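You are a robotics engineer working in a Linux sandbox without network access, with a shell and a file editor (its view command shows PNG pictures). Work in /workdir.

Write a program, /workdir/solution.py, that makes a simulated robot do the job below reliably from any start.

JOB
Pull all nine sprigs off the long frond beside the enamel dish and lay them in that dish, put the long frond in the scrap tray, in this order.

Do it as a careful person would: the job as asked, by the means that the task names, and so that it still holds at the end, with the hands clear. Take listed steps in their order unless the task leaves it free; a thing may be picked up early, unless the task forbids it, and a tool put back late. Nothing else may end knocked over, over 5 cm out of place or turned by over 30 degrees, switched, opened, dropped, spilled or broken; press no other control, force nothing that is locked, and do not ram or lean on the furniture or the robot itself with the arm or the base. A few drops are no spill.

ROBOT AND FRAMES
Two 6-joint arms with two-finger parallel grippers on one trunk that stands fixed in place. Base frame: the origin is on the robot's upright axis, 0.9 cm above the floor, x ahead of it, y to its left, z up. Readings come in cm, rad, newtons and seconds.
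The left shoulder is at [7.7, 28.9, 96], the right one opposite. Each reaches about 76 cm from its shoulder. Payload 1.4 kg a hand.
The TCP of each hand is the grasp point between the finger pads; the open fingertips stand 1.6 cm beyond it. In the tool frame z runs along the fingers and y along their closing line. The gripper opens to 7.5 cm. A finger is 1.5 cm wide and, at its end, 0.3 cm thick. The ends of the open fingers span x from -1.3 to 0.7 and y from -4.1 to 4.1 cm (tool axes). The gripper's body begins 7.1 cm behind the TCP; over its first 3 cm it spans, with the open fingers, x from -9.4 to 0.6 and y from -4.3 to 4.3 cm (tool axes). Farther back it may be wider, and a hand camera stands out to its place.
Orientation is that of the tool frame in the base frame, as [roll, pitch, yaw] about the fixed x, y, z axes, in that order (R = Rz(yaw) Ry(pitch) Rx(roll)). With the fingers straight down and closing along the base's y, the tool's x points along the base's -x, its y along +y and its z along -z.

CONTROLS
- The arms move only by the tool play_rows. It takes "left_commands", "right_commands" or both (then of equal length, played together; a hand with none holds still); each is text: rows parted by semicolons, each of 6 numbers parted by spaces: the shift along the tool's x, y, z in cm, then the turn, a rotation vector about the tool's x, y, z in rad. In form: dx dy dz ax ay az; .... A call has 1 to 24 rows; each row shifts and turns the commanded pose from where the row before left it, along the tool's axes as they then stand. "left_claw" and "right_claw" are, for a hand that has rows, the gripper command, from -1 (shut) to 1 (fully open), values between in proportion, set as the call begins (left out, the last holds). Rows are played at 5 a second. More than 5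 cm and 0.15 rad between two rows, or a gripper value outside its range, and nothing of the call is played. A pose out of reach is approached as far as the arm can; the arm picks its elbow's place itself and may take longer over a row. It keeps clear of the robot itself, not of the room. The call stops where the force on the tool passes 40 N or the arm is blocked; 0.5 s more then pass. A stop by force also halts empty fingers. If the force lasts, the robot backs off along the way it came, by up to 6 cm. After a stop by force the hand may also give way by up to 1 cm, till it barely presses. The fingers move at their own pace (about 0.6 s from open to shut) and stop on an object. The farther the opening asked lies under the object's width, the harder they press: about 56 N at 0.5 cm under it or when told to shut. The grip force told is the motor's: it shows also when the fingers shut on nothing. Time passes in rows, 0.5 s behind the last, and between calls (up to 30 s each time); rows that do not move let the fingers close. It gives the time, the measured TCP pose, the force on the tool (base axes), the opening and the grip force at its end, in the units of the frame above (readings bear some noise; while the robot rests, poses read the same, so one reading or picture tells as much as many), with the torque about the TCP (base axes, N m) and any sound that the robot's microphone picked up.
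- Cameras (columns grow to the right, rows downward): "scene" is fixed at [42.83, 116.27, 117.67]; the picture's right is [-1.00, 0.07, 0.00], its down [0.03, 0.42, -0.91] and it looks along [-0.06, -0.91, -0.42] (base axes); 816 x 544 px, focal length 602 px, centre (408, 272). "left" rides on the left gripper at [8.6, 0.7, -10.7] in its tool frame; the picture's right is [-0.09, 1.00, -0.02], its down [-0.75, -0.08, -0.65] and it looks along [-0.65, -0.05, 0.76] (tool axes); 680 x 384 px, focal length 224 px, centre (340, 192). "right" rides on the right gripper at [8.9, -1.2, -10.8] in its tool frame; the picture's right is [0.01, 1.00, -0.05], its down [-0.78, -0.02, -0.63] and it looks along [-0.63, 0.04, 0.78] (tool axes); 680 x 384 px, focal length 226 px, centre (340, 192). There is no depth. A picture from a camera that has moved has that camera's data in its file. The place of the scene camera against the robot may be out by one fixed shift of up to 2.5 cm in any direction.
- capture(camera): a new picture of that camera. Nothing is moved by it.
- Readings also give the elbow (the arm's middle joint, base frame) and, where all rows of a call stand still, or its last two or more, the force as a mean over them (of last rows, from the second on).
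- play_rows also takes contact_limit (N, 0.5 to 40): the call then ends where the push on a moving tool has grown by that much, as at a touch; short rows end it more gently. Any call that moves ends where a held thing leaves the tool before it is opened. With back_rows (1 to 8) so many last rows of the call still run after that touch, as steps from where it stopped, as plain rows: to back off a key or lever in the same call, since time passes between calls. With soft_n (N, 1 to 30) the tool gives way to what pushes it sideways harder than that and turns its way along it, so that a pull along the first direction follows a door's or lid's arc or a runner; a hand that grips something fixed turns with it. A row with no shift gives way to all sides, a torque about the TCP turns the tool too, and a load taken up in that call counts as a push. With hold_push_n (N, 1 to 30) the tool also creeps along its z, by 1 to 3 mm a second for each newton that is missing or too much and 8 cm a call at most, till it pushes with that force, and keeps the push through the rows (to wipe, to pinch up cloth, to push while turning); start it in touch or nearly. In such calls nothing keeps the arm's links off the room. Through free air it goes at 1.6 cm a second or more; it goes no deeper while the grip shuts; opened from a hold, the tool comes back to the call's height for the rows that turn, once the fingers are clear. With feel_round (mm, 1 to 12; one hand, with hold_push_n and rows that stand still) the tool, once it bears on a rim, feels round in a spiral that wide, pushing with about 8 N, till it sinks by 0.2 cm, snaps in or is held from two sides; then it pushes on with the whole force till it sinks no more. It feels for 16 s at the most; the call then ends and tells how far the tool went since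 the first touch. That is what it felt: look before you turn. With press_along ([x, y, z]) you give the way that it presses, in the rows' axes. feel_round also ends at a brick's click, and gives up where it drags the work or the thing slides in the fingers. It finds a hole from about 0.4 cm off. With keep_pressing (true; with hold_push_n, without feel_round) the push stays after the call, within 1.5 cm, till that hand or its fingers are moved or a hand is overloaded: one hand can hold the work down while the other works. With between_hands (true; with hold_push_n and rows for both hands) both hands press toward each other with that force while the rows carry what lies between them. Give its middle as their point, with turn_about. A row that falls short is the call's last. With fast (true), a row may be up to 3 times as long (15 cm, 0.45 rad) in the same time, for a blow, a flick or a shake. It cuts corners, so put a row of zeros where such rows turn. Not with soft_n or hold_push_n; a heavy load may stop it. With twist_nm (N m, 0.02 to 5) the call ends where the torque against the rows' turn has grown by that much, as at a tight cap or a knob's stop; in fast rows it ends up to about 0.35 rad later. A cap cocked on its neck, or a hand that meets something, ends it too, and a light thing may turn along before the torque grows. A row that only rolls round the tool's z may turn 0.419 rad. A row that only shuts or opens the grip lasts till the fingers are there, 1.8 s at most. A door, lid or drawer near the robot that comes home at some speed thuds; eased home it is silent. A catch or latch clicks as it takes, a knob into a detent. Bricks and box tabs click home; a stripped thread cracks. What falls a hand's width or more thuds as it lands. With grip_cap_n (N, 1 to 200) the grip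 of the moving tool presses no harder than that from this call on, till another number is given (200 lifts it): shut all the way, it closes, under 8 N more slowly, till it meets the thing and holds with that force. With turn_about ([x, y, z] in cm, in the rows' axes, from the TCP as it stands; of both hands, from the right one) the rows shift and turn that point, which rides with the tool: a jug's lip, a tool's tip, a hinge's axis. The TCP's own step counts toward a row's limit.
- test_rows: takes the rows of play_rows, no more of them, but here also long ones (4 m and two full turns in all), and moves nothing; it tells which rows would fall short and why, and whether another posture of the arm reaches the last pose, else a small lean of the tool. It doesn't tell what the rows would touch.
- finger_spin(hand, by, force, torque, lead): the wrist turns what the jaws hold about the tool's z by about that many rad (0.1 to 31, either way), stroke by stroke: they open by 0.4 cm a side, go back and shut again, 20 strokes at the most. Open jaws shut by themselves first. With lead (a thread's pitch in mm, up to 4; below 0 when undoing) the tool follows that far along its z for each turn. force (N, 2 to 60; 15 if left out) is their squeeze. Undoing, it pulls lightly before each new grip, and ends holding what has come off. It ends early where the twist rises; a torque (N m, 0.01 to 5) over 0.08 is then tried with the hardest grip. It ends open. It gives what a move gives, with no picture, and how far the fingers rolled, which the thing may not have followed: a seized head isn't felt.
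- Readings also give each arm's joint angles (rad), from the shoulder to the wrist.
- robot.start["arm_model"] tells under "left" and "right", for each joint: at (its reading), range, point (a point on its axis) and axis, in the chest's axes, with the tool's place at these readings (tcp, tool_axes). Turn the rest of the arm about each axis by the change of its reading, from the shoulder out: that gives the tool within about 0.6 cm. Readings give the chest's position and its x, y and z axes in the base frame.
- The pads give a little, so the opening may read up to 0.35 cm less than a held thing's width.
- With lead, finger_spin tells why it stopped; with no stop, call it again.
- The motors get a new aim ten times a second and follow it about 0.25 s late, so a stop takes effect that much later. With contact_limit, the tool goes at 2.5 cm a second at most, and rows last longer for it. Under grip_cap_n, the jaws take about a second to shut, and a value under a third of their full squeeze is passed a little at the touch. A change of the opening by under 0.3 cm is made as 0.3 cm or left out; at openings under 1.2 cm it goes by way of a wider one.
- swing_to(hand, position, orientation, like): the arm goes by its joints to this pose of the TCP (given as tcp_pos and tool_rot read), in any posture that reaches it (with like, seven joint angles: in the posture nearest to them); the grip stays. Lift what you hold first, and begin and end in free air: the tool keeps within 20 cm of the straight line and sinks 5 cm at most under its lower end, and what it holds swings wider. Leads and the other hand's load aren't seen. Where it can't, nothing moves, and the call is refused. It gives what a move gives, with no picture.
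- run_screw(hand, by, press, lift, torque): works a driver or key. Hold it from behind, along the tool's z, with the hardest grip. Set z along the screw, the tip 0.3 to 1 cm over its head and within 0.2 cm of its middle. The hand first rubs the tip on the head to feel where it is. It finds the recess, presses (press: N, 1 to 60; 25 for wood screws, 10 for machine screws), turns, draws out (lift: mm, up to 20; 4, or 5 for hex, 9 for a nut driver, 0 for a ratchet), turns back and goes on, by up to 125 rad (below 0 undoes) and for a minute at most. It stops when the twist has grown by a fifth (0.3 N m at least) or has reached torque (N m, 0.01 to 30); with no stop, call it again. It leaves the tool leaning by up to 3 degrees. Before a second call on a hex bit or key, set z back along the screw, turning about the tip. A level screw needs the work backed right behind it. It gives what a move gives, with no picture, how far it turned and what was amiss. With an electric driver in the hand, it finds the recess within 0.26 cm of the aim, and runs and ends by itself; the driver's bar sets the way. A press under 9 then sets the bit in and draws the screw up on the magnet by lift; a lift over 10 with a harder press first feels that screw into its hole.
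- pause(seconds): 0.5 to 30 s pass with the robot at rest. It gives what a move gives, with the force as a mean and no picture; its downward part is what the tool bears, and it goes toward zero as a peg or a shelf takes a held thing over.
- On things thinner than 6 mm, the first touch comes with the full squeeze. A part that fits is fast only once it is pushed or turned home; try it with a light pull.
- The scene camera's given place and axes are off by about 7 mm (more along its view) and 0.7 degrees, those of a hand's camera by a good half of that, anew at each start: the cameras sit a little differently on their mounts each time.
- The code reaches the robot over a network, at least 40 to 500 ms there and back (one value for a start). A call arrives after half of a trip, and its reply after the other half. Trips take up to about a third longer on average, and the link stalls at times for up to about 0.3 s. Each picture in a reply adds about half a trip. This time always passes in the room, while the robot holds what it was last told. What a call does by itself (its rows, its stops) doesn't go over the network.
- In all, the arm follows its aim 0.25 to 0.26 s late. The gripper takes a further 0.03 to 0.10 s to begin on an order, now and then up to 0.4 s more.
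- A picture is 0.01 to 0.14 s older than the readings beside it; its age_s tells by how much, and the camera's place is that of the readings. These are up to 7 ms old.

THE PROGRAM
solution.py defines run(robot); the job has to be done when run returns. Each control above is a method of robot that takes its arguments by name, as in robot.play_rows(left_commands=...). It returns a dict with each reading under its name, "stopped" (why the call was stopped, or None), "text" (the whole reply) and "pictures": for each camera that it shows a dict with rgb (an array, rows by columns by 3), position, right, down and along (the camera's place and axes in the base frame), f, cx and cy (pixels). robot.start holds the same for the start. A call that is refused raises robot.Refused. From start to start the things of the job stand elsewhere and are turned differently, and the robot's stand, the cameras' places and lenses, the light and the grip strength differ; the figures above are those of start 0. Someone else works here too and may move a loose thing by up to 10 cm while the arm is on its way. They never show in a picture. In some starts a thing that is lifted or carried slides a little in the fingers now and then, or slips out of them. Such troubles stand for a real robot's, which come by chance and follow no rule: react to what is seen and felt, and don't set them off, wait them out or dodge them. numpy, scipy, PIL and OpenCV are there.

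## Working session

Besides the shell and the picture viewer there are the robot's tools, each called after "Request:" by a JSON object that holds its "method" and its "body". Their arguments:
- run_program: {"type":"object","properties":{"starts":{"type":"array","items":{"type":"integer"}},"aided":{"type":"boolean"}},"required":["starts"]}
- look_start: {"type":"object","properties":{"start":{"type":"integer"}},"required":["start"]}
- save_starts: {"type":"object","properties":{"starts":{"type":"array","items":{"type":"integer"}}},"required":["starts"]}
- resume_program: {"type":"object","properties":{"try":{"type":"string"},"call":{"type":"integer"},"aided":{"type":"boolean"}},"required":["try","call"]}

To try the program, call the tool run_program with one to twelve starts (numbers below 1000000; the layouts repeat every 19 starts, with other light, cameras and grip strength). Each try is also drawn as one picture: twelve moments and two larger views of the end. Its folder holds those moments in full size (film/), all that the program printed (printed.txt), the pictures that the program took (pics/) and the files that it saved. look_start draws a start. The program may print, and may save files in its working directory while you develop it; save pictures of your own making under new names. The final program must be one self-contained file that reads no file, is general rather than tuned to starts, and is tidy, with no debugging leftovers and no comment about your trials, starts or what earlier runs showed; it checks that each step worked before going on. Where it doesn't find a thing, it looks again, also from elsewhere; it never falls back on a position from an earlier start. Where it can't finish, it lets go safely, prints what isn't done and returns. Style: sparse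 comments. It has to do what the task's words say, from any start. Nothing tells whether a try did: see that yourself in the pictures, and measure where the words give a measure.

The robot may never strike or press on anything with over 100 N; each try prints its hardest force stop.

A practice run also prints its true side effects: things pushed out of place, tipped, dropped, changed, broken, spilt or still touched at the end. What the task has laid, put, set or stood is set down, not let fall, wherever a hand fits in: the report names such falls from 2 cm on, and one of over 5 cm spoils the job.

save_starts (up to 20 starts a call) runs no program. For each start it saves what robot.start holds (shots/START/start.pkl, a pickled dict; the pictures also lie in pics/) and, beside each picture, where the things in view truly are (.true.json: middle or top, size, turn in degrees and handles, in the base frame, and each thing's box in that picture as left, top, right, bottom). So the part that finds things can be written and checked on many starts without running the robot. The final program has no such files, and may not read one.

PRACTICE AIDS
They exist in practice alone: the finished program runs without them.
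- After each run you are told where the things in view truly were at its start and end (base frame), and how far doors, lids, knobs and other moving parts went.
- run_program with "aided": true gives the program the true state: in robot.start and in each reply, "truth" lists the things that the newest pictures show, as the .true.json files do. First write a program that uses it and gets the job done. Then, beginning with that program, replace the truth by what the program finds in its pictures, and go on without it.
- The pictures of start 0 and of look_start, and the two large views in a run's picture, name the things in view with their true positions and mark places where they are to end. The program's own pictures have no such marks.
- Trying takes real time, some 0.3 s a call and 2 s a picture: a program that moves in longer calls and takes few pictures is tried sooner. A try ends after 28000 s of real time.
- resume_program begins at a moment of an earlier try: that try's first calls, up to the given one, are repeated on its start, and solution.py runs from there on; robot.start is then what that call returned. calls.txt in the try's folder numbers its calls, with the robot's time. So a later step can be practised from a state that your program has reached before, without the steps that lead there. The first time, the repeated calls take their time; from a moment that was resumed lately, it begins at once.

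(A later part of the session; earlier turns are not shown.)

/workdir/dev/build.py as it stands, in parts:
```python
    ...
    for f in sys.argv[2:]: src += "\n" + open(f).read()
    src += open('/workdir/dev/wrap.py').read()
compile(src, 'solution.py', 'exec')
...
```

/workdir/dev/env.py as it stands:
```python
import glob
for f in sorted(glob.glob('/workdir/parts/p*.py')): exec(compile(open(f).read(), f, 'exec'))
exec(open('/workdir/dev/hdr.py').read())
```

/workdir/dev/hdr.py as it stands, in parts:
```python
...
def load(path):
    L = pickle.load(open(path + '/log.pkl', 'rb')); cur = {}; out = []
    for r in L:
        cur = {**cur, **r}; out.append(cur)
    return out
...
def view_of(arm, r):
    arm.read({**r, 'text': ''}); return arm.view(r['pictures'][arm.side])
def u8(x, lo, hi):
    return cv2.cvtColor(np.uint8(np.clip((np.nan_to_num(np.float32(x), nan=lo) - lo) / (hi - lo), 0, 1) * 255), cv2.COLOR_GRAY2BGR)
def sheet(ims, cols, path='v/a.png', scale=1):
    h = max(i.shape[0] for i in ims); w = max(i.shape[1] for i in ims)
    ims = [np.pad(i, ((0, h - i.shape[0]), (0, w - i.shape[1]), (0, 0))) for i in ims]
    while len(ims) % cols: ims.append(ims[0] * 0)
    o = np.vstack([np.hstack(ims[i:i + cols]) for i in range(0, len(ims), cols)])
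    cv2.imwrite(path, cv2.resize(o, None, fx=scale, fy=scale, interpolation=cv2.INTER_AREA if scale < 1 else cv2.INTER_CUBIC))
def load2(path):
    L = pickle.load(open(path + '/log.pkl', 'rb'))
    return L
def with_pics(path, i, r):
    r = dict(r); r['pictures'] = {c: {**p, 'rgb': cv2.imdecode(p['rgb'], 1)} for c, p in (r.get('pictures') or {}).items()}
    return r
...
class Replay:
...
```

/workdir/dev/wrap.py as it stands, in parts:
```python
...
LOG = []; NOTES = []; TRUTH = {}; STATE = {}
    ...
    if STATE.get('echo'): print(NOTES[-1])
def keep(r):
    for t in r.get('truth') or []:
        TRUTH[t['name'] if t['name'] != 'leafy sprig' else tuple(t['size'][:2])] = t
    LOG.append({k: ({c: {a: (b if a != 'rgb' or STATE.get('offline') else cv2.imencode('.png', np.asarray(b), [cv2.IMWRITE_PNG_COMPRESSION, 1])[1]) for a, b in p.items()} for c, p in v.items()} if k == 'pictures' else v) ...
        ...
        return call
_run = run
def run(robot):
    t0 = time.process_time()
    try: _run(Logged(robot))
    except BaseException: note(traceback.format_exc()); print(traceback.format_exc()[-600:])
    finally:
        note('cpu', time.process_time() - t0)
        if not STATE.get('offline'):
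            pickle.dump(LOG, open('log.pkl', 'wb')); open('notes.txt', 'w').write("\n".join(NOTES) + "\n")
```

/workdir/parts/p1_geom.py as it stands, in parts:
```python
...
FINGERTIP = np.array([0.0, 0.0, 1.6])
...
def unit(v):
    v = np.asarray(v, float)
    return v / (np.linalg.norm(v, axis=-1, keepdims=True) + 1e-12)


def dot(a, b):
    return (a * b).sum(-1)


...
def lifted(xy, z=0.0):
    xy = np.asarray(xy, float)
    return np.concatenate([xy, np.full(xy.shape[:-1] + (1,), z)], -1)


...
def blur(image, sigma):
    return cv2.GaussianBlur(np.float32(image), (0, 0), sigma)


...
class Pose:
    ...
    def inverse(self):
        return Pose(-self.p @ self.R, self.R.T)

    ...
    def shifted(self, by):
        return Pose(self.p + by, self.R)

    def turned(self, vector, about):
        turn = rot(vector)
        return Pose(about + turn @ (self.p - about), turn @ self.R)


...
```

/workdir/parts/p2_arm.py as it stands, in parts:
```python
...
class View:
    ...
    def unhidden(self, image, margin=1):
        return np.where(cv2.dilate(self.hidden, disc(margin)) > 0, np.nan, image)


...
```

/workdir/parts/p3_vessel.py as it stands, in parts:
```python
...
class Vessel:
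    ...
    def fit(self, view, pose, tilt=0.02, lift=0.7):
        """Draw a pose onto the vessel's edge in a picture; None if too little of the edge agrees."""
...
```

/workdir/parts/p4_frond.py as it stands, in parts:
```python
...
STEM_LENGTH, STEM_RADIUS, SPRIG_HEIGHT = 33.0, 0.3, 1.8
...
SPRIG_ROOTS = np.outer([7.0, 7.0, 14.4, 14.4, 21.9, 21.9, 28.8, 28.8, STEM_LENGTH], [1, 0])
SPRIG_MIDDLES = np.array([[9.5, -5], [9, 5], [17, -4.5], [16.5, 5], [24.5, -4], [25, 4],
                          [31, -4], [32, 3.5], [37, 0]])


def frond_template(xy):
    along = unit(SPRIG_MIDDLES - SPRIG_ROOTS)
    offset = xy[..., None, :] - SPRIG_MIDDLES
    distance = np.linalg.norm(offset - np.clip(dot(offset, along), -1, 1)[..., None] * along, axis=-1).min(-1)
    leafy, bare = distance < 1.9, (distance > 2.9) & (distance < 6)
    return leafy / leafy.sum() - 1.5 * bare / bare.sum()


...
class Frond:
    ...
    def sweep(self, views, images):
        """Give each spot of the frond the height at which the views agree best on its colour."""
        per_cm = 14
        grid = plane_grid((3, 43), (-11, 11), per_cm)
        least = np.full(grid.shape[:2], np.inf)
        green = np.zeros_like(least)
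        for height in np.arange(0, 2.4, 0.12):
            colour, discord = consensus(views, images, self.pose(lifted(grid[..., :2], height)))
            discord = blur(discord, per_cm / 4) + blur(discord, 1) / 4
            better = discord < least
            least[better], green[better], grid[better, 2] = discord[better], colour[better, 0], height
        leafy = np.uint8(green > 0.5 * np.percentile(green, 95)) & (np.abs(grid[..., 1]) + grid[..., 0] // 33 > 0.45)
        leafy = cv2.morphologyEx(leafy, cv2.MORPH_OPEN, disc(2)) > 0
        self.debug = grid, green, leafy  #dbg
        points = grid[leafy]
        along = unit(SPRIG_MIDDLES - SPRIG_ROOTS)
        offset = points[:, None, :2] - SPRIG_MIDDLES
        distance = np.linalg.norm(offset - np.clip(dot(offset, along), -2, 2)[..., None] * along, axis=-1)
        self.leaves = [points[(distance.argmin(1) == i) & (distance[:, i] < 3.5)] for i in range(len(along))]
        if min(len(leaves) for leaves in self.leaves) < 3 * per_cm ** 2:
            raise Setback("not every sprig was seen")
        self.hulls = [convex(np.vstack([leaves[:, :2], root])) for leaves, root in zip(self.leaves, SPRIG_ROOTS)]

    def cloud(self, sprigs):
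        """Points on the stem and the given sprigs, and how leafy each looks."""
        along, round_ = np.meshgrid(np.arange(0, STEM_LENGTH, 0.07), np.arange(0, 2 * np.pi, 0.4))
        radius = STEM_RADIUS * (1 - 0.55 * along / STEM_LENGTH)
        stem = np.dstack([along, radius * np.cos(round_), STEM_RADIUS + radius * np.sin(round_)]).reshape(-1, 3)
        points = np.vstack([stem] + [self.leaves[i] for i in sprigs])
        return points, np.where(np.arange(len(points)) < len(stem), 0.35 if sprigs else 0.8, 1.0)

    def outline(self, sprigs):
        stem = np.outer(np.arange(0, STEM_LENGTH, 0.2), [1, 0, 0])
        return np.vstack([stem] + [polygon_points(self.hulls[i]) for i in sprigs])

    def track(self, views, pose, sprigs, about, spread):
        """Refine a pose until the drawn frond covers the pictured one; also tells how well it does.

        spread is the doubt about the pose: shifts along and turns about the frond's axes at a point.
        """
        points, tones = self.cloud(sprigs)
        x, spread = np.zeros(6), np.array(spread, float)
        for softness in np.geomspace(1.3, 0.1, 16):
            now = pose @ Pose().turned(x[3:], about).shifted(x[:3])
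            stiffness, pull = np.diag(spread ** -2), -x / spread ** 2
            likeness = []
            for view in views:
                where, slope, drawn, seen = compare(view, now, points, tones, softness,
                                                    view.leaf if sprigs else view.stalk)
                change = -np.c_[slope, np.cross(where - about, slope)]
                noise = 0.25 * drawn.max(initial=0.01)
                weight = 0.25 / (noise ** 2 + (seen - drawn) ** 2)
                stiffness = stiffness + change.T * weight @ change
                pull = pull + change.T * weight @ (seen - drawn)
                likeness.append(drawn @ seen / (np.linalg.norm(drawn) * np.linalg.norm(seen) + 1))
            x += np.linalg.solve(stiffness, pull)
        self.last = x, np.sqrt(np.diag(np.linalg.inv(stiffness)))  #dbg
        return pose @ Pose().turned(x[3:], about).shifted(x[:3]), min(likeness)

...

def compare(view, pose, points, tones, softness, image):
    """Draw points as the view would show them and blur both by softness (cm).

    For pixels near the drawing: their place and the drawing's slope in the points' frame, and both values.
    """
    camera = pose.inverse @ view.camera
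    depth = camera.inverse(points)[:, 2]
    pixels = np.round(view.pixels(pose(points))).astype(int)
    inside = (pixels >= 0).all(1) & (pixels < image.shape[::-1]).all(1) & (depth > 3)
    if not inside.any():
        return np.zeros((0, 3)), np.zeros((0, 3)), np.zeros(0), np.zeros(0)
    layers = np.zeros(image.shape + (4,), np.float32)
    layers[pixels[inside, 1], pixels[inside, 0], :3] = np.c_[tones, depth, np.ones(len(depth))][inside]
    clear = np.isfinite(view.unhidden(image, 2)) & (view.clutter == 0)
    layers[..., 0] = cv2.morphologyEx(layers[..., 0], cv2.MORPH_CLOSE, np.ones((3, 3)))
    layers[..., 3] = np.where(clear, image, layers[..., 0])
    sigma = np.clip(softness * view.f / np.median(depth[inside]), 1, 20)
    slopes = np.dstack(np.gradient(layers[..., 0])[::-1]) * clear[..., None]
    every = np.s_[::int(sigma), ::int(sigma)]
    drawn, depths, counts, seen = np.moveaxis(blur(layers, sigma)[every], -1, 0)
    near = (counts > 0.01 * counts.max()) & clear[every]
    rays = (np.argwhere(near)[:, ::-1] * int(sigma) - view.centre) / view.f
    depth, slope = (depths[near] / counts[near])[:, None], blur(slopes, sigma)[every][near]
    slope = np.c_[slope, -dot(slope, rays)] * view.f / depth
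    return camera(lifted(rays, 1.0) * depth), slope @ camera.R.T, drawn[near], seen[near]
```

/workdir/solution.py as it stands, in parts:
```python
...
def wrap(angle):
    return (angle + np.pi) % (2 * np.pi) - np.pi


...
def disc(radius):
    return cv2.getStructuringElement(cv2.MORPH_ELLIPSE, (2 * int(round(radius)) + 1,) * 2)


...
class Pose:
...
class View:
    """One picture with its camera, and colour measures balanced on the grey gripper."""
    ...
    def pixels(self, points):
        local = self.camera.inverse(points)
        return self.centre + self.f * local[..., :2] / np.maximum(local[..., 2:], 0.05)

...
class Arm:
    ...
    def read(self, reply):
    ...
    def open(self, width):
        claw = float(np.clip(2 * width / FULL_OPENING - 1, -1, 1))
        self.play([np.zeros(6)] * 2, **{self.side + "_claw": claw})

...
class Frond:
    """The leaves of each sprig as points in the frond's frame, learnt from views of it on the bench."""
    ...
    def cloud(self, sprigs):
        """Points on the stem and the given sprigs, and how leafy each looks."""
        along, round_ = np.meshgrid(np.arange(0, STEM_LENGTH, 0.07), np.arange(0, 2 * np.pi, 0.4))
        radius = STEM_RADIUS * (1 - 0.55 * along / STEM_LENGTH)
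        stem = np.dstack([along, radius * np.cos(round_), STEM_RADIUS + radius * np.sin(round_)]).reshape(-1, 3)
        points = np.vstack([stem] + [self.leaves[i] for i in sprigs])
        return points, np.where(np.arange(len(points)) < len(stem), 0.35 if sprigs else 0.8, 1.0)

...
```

```bash
cd /workdir && python3 - <<'E'
s=open('dev/wrap.py').read()
s=s.replace("_run = run\n","""SIGHTS = []
def flat(p): return (p.p, p.R)
if 'Frond' in globals():
    _track = Frond.track
    def track(self, views, pose, sprigs, about, spread):
        out = _track(self, views, pose, sprigs, about, spread)
        STATE['model'] = (self.leaves, self.hulls, self.debug)
        SIGHTS.append(dict(call=len(LOG) - 1, views=[(v.picture['index'], flat(v.camera), flat(v.tool), v.opening, np.packbits(v.clutter)) for v in views],
                           pose=flat(pose), sprigs=list(sprigs), about=about, spread=spread, out=flat(out[0]), likeness=out[1]))
        return out
    Frond.track = track
_run = run
""")
s=s.replace("def keep(r):\n","def keep(r):\n    for p in (r.get('pictures') or {}).values(): p['index'] = len(LOG)\n")
s=s.replace("pickle.dump(LOG, open('log.pkl', 'wb'));","pickle.dump(LOG, open('log.pkl', 'wb')); pickle.dump((STATE.get('model'), SIGHTS), open('sights.pkl', 'wb'));")
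s=s.replace("if not STATE.get('offline'):\n            pickle","if True:\n            pickle")
open('dev/wrap.py','w').write(s)
E
cat >> dev/hdr.py <<'E'
def load_sights(path):
    L = load2(path); model, S = pickle.load(open(path + '/sights.pkl', 'rb'))
    F = Frond.__new__(Frond); F.leaves, F.hulls, F.debug = model
    def views(s):
        out = []
        for i, cam, tool, opening, clutter in s['views']:
            pic = list(with_pics(path, i, L[i])['pictures'].values())[0]
            v = View(pic, Pose(*cam), Pose(*tool), opening, np.eye(3)); v.clutter = np.unpackbits(clutter).reshape(v.leaf.shape); out.append(v)
        return out
    return L, F, {s['call']: s for s in S}, views
def overlay(v, F, pose, sprigs, color=(0, 0, 255), k=2):
    im = cv2.resize(v.rgb[..., ::-1], None, fx=k, fy=k, interpolation=cv2.INTER_CUBIC)
    m = np.zeros(im.shape[:2], np.uint8); P = pose(F.cloud(sprigs)[0]); px = np.round((v.pixels(P) + .5) * k - .5).astype(int)
    ok = (px >= 0).all(1) & (px < m.shape[::-1]).all(1); m[px[ok, 1], px[ok, 0]] = 1
    m = cv2.morphologyEx(m, cv2.MORPH_CLOSE, np.ones((2 * k + 1,) * 2))
    im[cv2.dilate(m, disc(1)) > m] = color
    return im
E
cat > dev/regen.py <<'E'
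import sys, os
exec(open('/workdir/dev/env.py').read())
path=os.path.abspath(sys.argv[1]); src=open(path+'/solution.py').read().split('# ---- dev wrapper')[0]+open('/workdir/dev/wrap.py').read()
rb=Replay(path); G={}; exec(src,G); os.chdir(path); G['run'](rb)
E
cat > dev/see.py <<'E'
exec(open('/workdir/dev/env.py').read())
L,F,S,views=load_sights(sys.argv[1]);ims=[]
for c in sys.argv[2:]:
    if c=='m':
        grid,green,leafy=F.debug
        im=np.where(leafy[...,None],cv2.applyColorMap(np.uint8(grid[...,2]/2.4*255),cv2.COLORMAP_JET),u8(green,-.1,.6))
        for h in F.hulls: cv2.polylines(im,[np.int32((h-grid[0,0,:2])*14)],True,(255,255,255))
        ims.append(cv2.resize(im[::-1],(1360,748)));continue
    c=int(c)
    if c in S:
        for v in views(S[c]): ims.append(overlay(v,F,Pose(*S[c]['out']),S[c]['sprigs']))
    else: ims.append(cv2.resize(list(with_pics('',c,L[c])['pictures'].values())[0]['rgb'][...,::-1],(1360,768)))
    cv2.putText(ims[-1],str(c),(10,40),0,1.2,(255,0,255),2)
sheet([i if c=='m' or 'm' in sys.argv else i[:600] for i in ims],min(2,len(ims)),scale=.58 if len(ims)>1 else .9)
E
python3 dev/regen.py runs/010_start7; python3 dev/see.py runs/010_start7 m 80 113 122
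```

```text
Traceback (most recent call last):
  File "<string>", line 1196, in run
  File "<string>", line 1151, in run
  File "<string>", line 1143, in work
  File "<string>", line 1112, in pluck
  File "<string>", line 1128, in lay
  File "<string>", line 341, in settle
  File "<string>", line 323, in move
  File "<string>", line 307, in play
  File "<string>", line 1180, in call
  File "<string>", line 40, in call
AssertionError: ('replay diverged', 92)
Traceback (most recent call last):
  File "/workdir/dev/see.py", line 12, in <module>
    else: ims.append(cv2.resize(list(with_pics('',c,L[c])['pictures'].values())[0]['rgb'][...,::-1],(1360,768)))
                                                    ~^^^
IndexError: list index out of range
```

View /workdir/v/a.png

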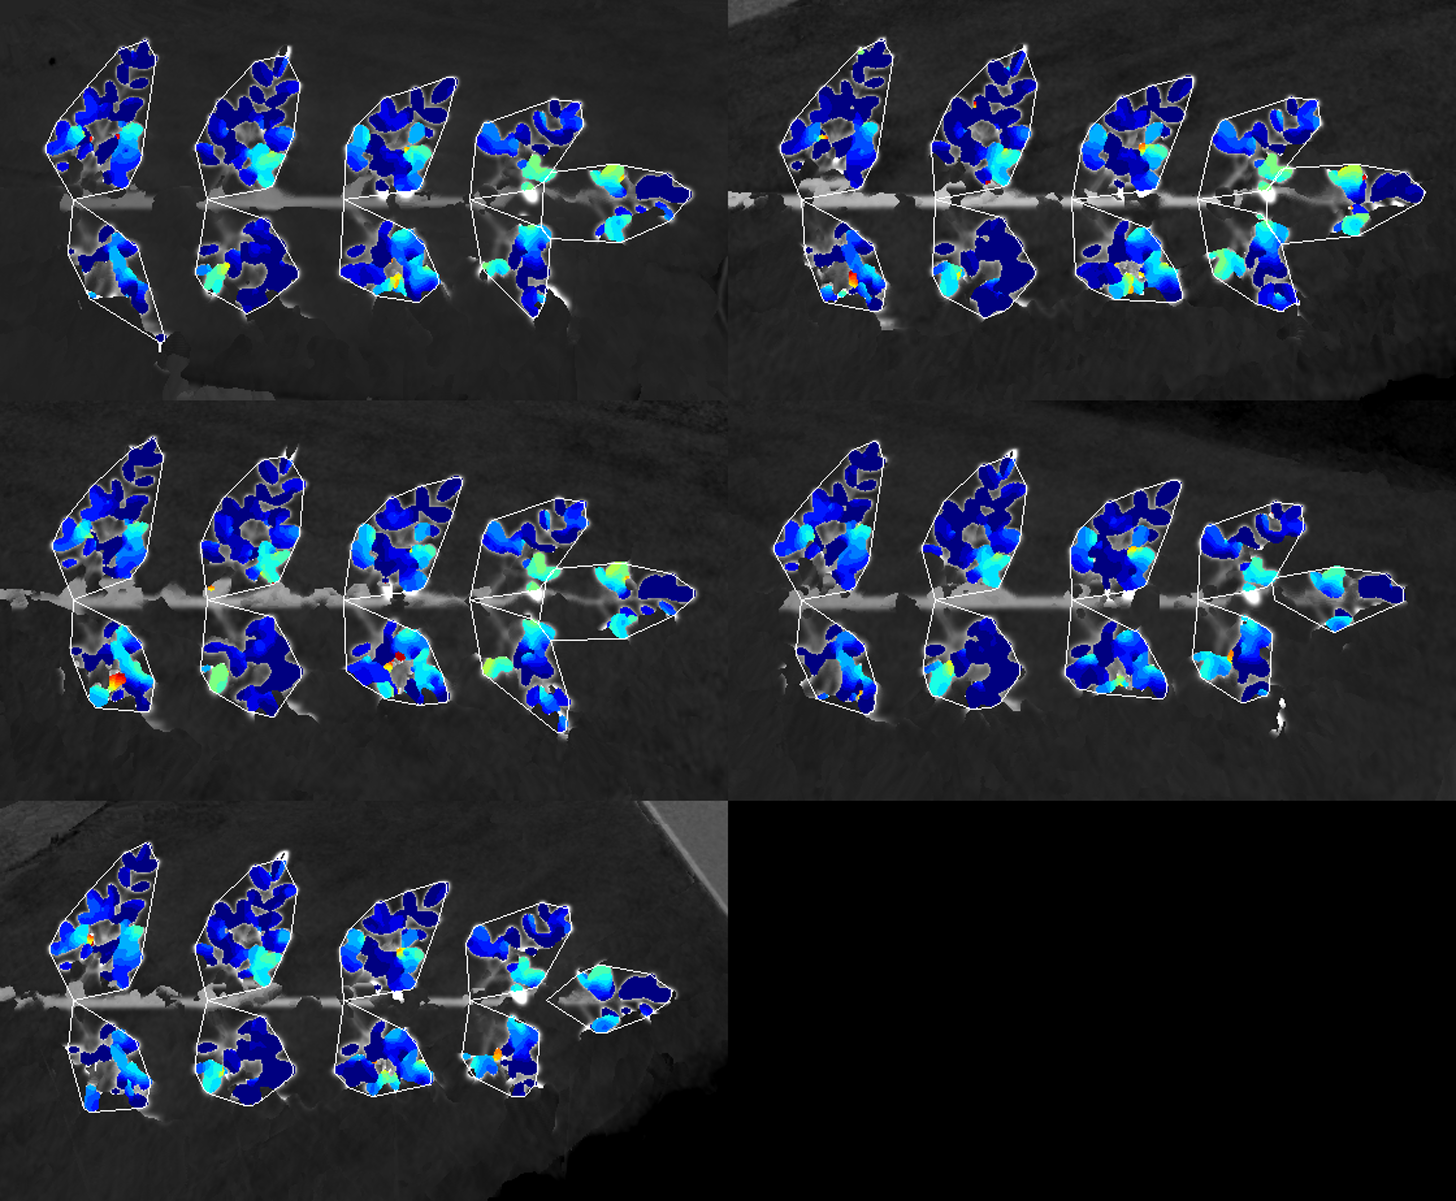

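```bash
cd /workdir && rm dev/regen.py v/a.png; python3 dev/see.py runs/010_start7 m 60 71 80
```

```text
(no output)
```

View /workdir/v/a.png

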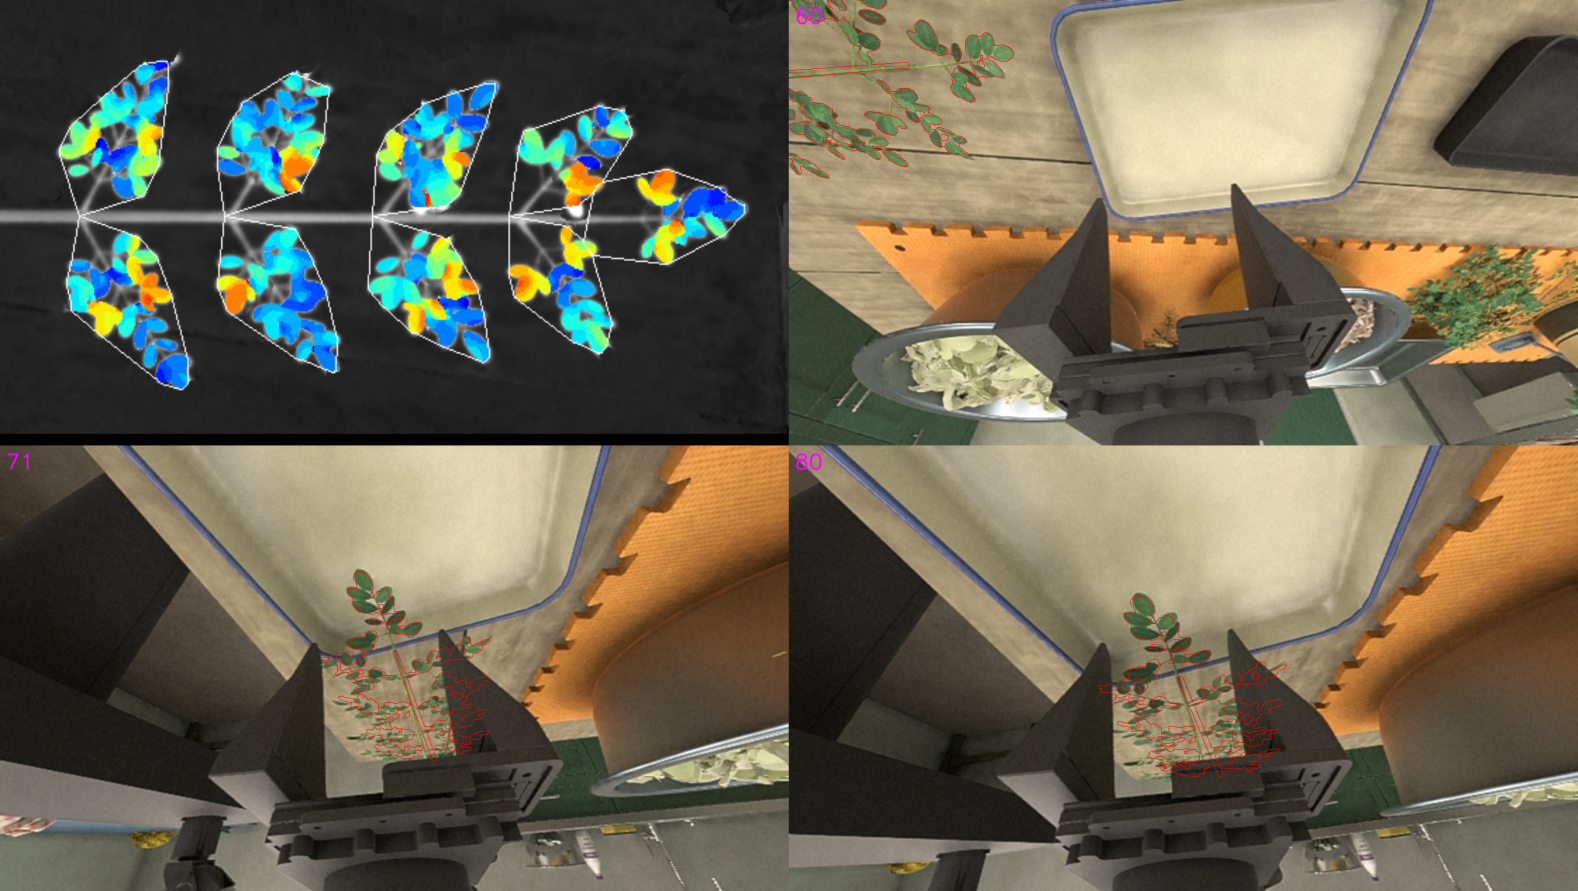

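```bash
cd /workdir && cat > dev/t7.py <<'E'
exec(open('/workdir/dev/env.py').read())
L,F,S,views=load_sights('runs/010_start7');ims=[]
for c in (47,80):
    v=views(S[c])[0]
    ims+=[v.rgb[...,::-1][:300,150:530],u8(v.unhidden(v.green),-.1,.4)[:300,150:530],u8(v.stalk,0,1)[:300,150:530]]
sheet(ims,3,scale=1.3)
E
python3 dev/t7.py
```

```text
(no output)
```

View /workdir/v/a.png

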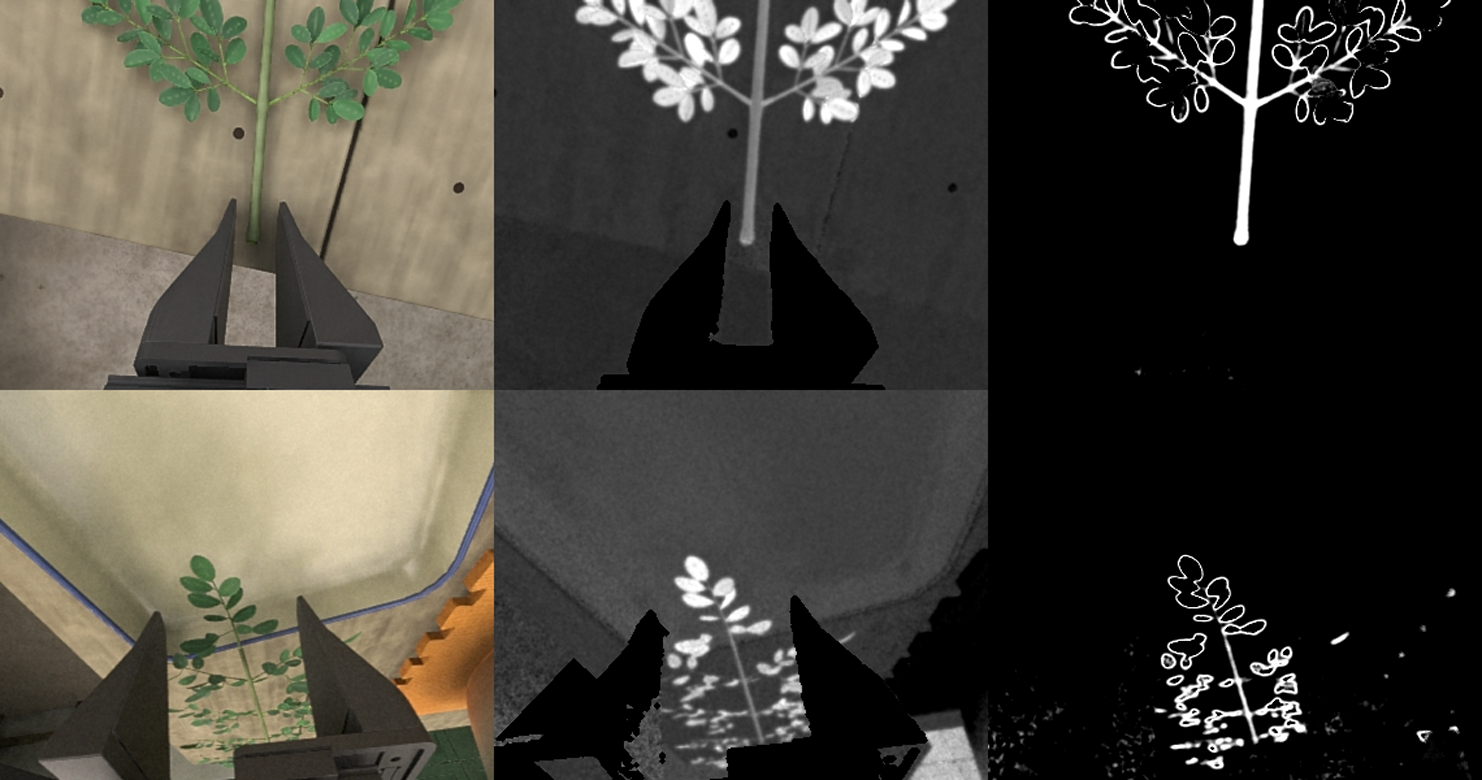

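```bash
cd /workdir && python3 - <<'E'
s=open('parts/p4_frond.py').read()
a=s.index("        points = grid[leafy]\n"); b=s.index("        if min(len(leaves)")
s=s[:a]+'''        points, patch = grid[leafy], ndimage.label(leafy)[0][leafy]
        distance = sprig_distances(points[:, :2])
        votes = np.zeros((patch.max() + 1, len(SPRIG_ROOTS)))
        np.add.at(votes, (patch, distance.argmin(1)), 1)
        owner = np.where(votes[patch] > 0.25 * votes[patch].max(1, keepdims=True), distance, np.inf).argmin(1)
        self.leaves = [points[(owner == i) & (distance[:, i] < 4.3)] for i in range(len(SPRIG_ROOTS))]
'''+s[b:]
a=s.index("def frond_template"); b=s.index("    leafy, bare =")
s=s[:a]+'''def sprig_distances(xy):
    along = unit(SPRIG_MIDDLES - SPRIG_ROOTS)
    offset = xy[..., None, :] - SPRIG_MIDDLES
    return np.linalg.norm(offset - np.clip(dot(offset, along), -1, 1)[..., None] * along, axis=-1)


def frond_template(xy):
    distance = sprig_distances(xy).min(-1)
'''+s[b:]
s=s.replace("[31, -4], [32, 3.5], [37, 0]])","[32, -3.5], [32, 3], [38, 0]])\nPOINTS_PER_CM = 14")
s=s.replace("        per_cm = 14\n","").replace("(-11, 11), per_cm)","(-11, 11), POINTS_PER_CM)").replace("per_cm / 4","POINTS_PER_CM / 4").replace("3 * per_cm ** 2","3 * POINTS_PER_CM ** 2")
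s=s.replace("""        leafy = np.uint8(green > 0.5 * np.percentile(green, 95)) & (np.abs(grid[..., 1]) + grid[..., 0] // 33 > 0.45)
""","""        on_stem = (np.abs(grid[..., 1]) < 0.45) & (grid[..., 0] < STEM_LENGTH)
        leafy = np.uint8(green > np.where(on_stem, 0.8, 0.55) * np.percentile(green, 95))
""")
a=s.index("    def cloud("); b=s.index("    def outline(self, sprigs)")
s=s[:a]+'''    def cloud(self, sprigs):
        """Points on the stem and the given sprigs, the area that each stands for, and which are leaf."""
        along, around = np.meshgrid(np.arange(0, STEM_LENGTH, 0.1), np.linspace(0, 2 * np.pi, 12, endpoint=False))
        radius = STEM_RADIUS * (1 - 0.55 * along / STEM_LENGTH)
        stem = np.dstack([along, radius * np.cos(around), STEM_RADIUS + radius * np.sin(around)]).reshape(-1, 3)
        points = np.vstack([stem] + [self.leaves[i] for i in sprigs])
        areas = np.full(len(points), POINTS_PER_CM ** -2.0)
        areas[:len(stem)] = 0.2 * radius.ravel() / len(around)
        return points, areas, np.arange(len(points)) >= len(stem)

'''+s[b:]
a=s.index("        points, tones = self.cloud(sprigs)"); b=s.index("            x += np.linalg.solve")
s=s[:a]+'''        cloud = self.cloud(sprigs)
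        x, spread = np.zeros(6), np.array(spread, float)
        for softness in np.geomspace(1.3, 0.1, 16):
            now = pose @ Pose().turned(x[3:], about).shifted(x[:3])
            stiffness, pull, likeness = np.diag(spread ** -2), -x / spread ** 2, []
            for view in views:
                where, slope, drawn, seen, share = compare(view, now, *cloud, softness)
                change = -np.c_[slope, np.cross(where - about, slope)]
                weight = 80 * share / ((0.25 * drawn.max(initial=0.01)) ** 2 + (seen - drawn) ** 2)
                stiffness = stiffness + change.T * weight @ change
                pull = pull + change.T * weight @ (seen - drawn)
                likeness.append(share @ (drawn * seen) / np.sqrt((share @ drawn ** 2) * (share @ seen ** 2) + 1e-4))
'''+s[b:]
a=s.index("def compare(")
s=s[:a]+'''def compare(view, pose, points, areas, is_leaf, softness):
    """Draw a cloud as the view would show it, and blur drawing and picture by softness (cm).

    For pixels near the drawing: their place and the drawing's slope in the cloud's frame,
    both values, and the share that each should have in a fit.
    """
    image, tones = (view.leaf, np.where(is_leaf, 1, 0.35)) if is_leaf.any() else (view.stalk, np.ones(len(points)))
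    camera = pose.inverse @ view.camera
    depth = camera.inverse(points)[:, 2]
    pixels = np.round(view.pixels(pose(points))).astype(int)
    inside = (pixels >= 0).all(1) & (pixels < image.shape[::-1]).all(1) & (depth > 3)
    if not inside.any():
        return np.zeros((0, 3)), np.zeros((0, 3)), np.zeros(0), np.zeros(0), np.zeros(0)
    covers = areas * (view.f / depth) ** 2 * np.where(is_leaf, np.abs(camera.p - points)[:, 2] / depth + 0.1, 1)
    cover, toned, deep = (
        blur(np.bincount(pixels[inside] @ [1, image.shape[1]], (covers * value)[inside], image.size)
             .reshape(image.shape), 0.7) for value in (1, tones, depth))
    drawn = toned / np.maximum(cover, 1)
    clear = np.isfinite(view.unhidden(image, 2)) & (view.clutter == 0)
    sigma = np.clip(softness * view.f / np.percentile(depth[inside], 20), 1, 20)
    every = np.s_[::int(sigma), ::int(sigma)]
    slope = blur(np.dstack(np.gradient(drawn)[::-1]) * clear[..., None], sigma)[every]
    drawn, seen, cover, deep = np.moveaxis(
        blur(np.dstack([drawn, np.where(clear, image, drawn), cover, deep]), sigma)[every], -1, 0)
    near = (cover > 0.01 * cover.max()) & clear[every]
    rays = (np.argwhere(near)[:, ::-1] * int(sigma) - view.centre) / view.f
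    local = lifted(rays, 1.0) * (deep[near] / cover[near])[:, None]
    slope = np.c_[slope[near], -dot(slope[near], rays)] * view.f / local[:, 2:]
    share = np.linalg.norm(local, axis=1) ** -2
    return camera(local), slope @ camera.R.T, drawn[near], seen[near], share / (share.sum() + 1e-3)
'''
open('parts/p4_frond.py','w').write(s)
E
cat > dev/t7.py <<'E'
exec(open('/workdir/dev/env.py').read())
L,F,S,views=load_sights(sys.argv[1]);rng=np.random.default_rng(0)
for c,s in S.items():
    if len(sys.argv)>2 and str(c) not in sys.argv[2:]: continue
    V=views(s);t0=time.time();o=[]
    f=[t for r in L[:c+1] for t in r.get('truth') or [] if t['name']=='long frond'][-1]
    for k in range(3):
        pr=Pose(*s['pose'])
        if k: pr=pr@Pose().turned(rng.normal(size=3)*[.04,.015,.025],np.array([2,0,0])).shifted(rng.normal(size=3)*[.7,.7,.4])
        p,l=F.track(V,pr,s['sprigs'],s['about'],s['spread']);o.append(p.inverse(V[0].tool(FINGERTIP)))
        if not k: txt=f"{c} like {l:.2f} err {p([16.5,0,.3])-f['centre']} yaw {np.degrees(p.yaw)-f['yaw']:.1f} tilt {np.degrees(p.R[2,:2]).round(1)}"
    print(txt,'tips',o[0],'scatter',np.ptp(o,axis=0),round((time.time()-t0)/3,1))
E
python3 dev/t7.py runs/010_start7
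```

```text
37 like 0.97 err [-0.34 -0.34 -0.07] yaw 0.8 tilt [0.4 0.7] tips [ 2.17 -0.11  3.14] scatter [0.01 0.03 0.1 ] 0.8
43 like 0.97 err [-0.33 -0.45 -0.11] yaw 0.8 tilt [0.6 0.8] tips [ 2.01 -0.22  1.07] scatter [0.01 0.05 0.04] 0.8
47 like 0.97 err [-0.35 -0.49 -0.09] yaw 0.8 tilt [0.7 0.9] tips [ 2.06 -0.09  0.83] scatter [0.01 0.02 0.04] 0.8
58 like 0.96 err [-0.28 -0.52 -0.07] yaw 0.1 tilt [1.5 1.2] tips [2.13 0.01 0.63] scatter [0.03 0.02 0.14] 0.7
60 like 0.94 err [-0.45 -1.18 -0.1 ] yaw -0.6 tilt [0.8 0.5] tips [50.8  -6.16 10.01] scatter [0.05 0.27 0.57] 0.7
71 like 0.89 err [-0.35 -1.74  0.13] yaw -0.3 tilt [-0.2  0.9] tips [37.31  0.29  2.7 ] scatter [0.14 0.01 0.18] 0.7
74 like 0.88 err [-0.02 -1.7   0.14] yaw 0.4 tilt [-0.1 -0. ] tips [36.38  0.04  2.7 ] scatter [0.1  0.01 0.12] 0.5
77 like 0.88 err [ 0.2  -1.58  0.07] yaw 0.9 tilt [-0.1 -0.2] tips [36.44 -0.17  0.05] scatter [0.14 0.07 0.11] 0.5
80 like 0.87 err [ 0.22 -1.53 -0.04] yaw 1.0 tilt [0. 0.] tips [36.52 -0.06 -0.05] scatter [0.14 0.04 0.12] 0.6
```

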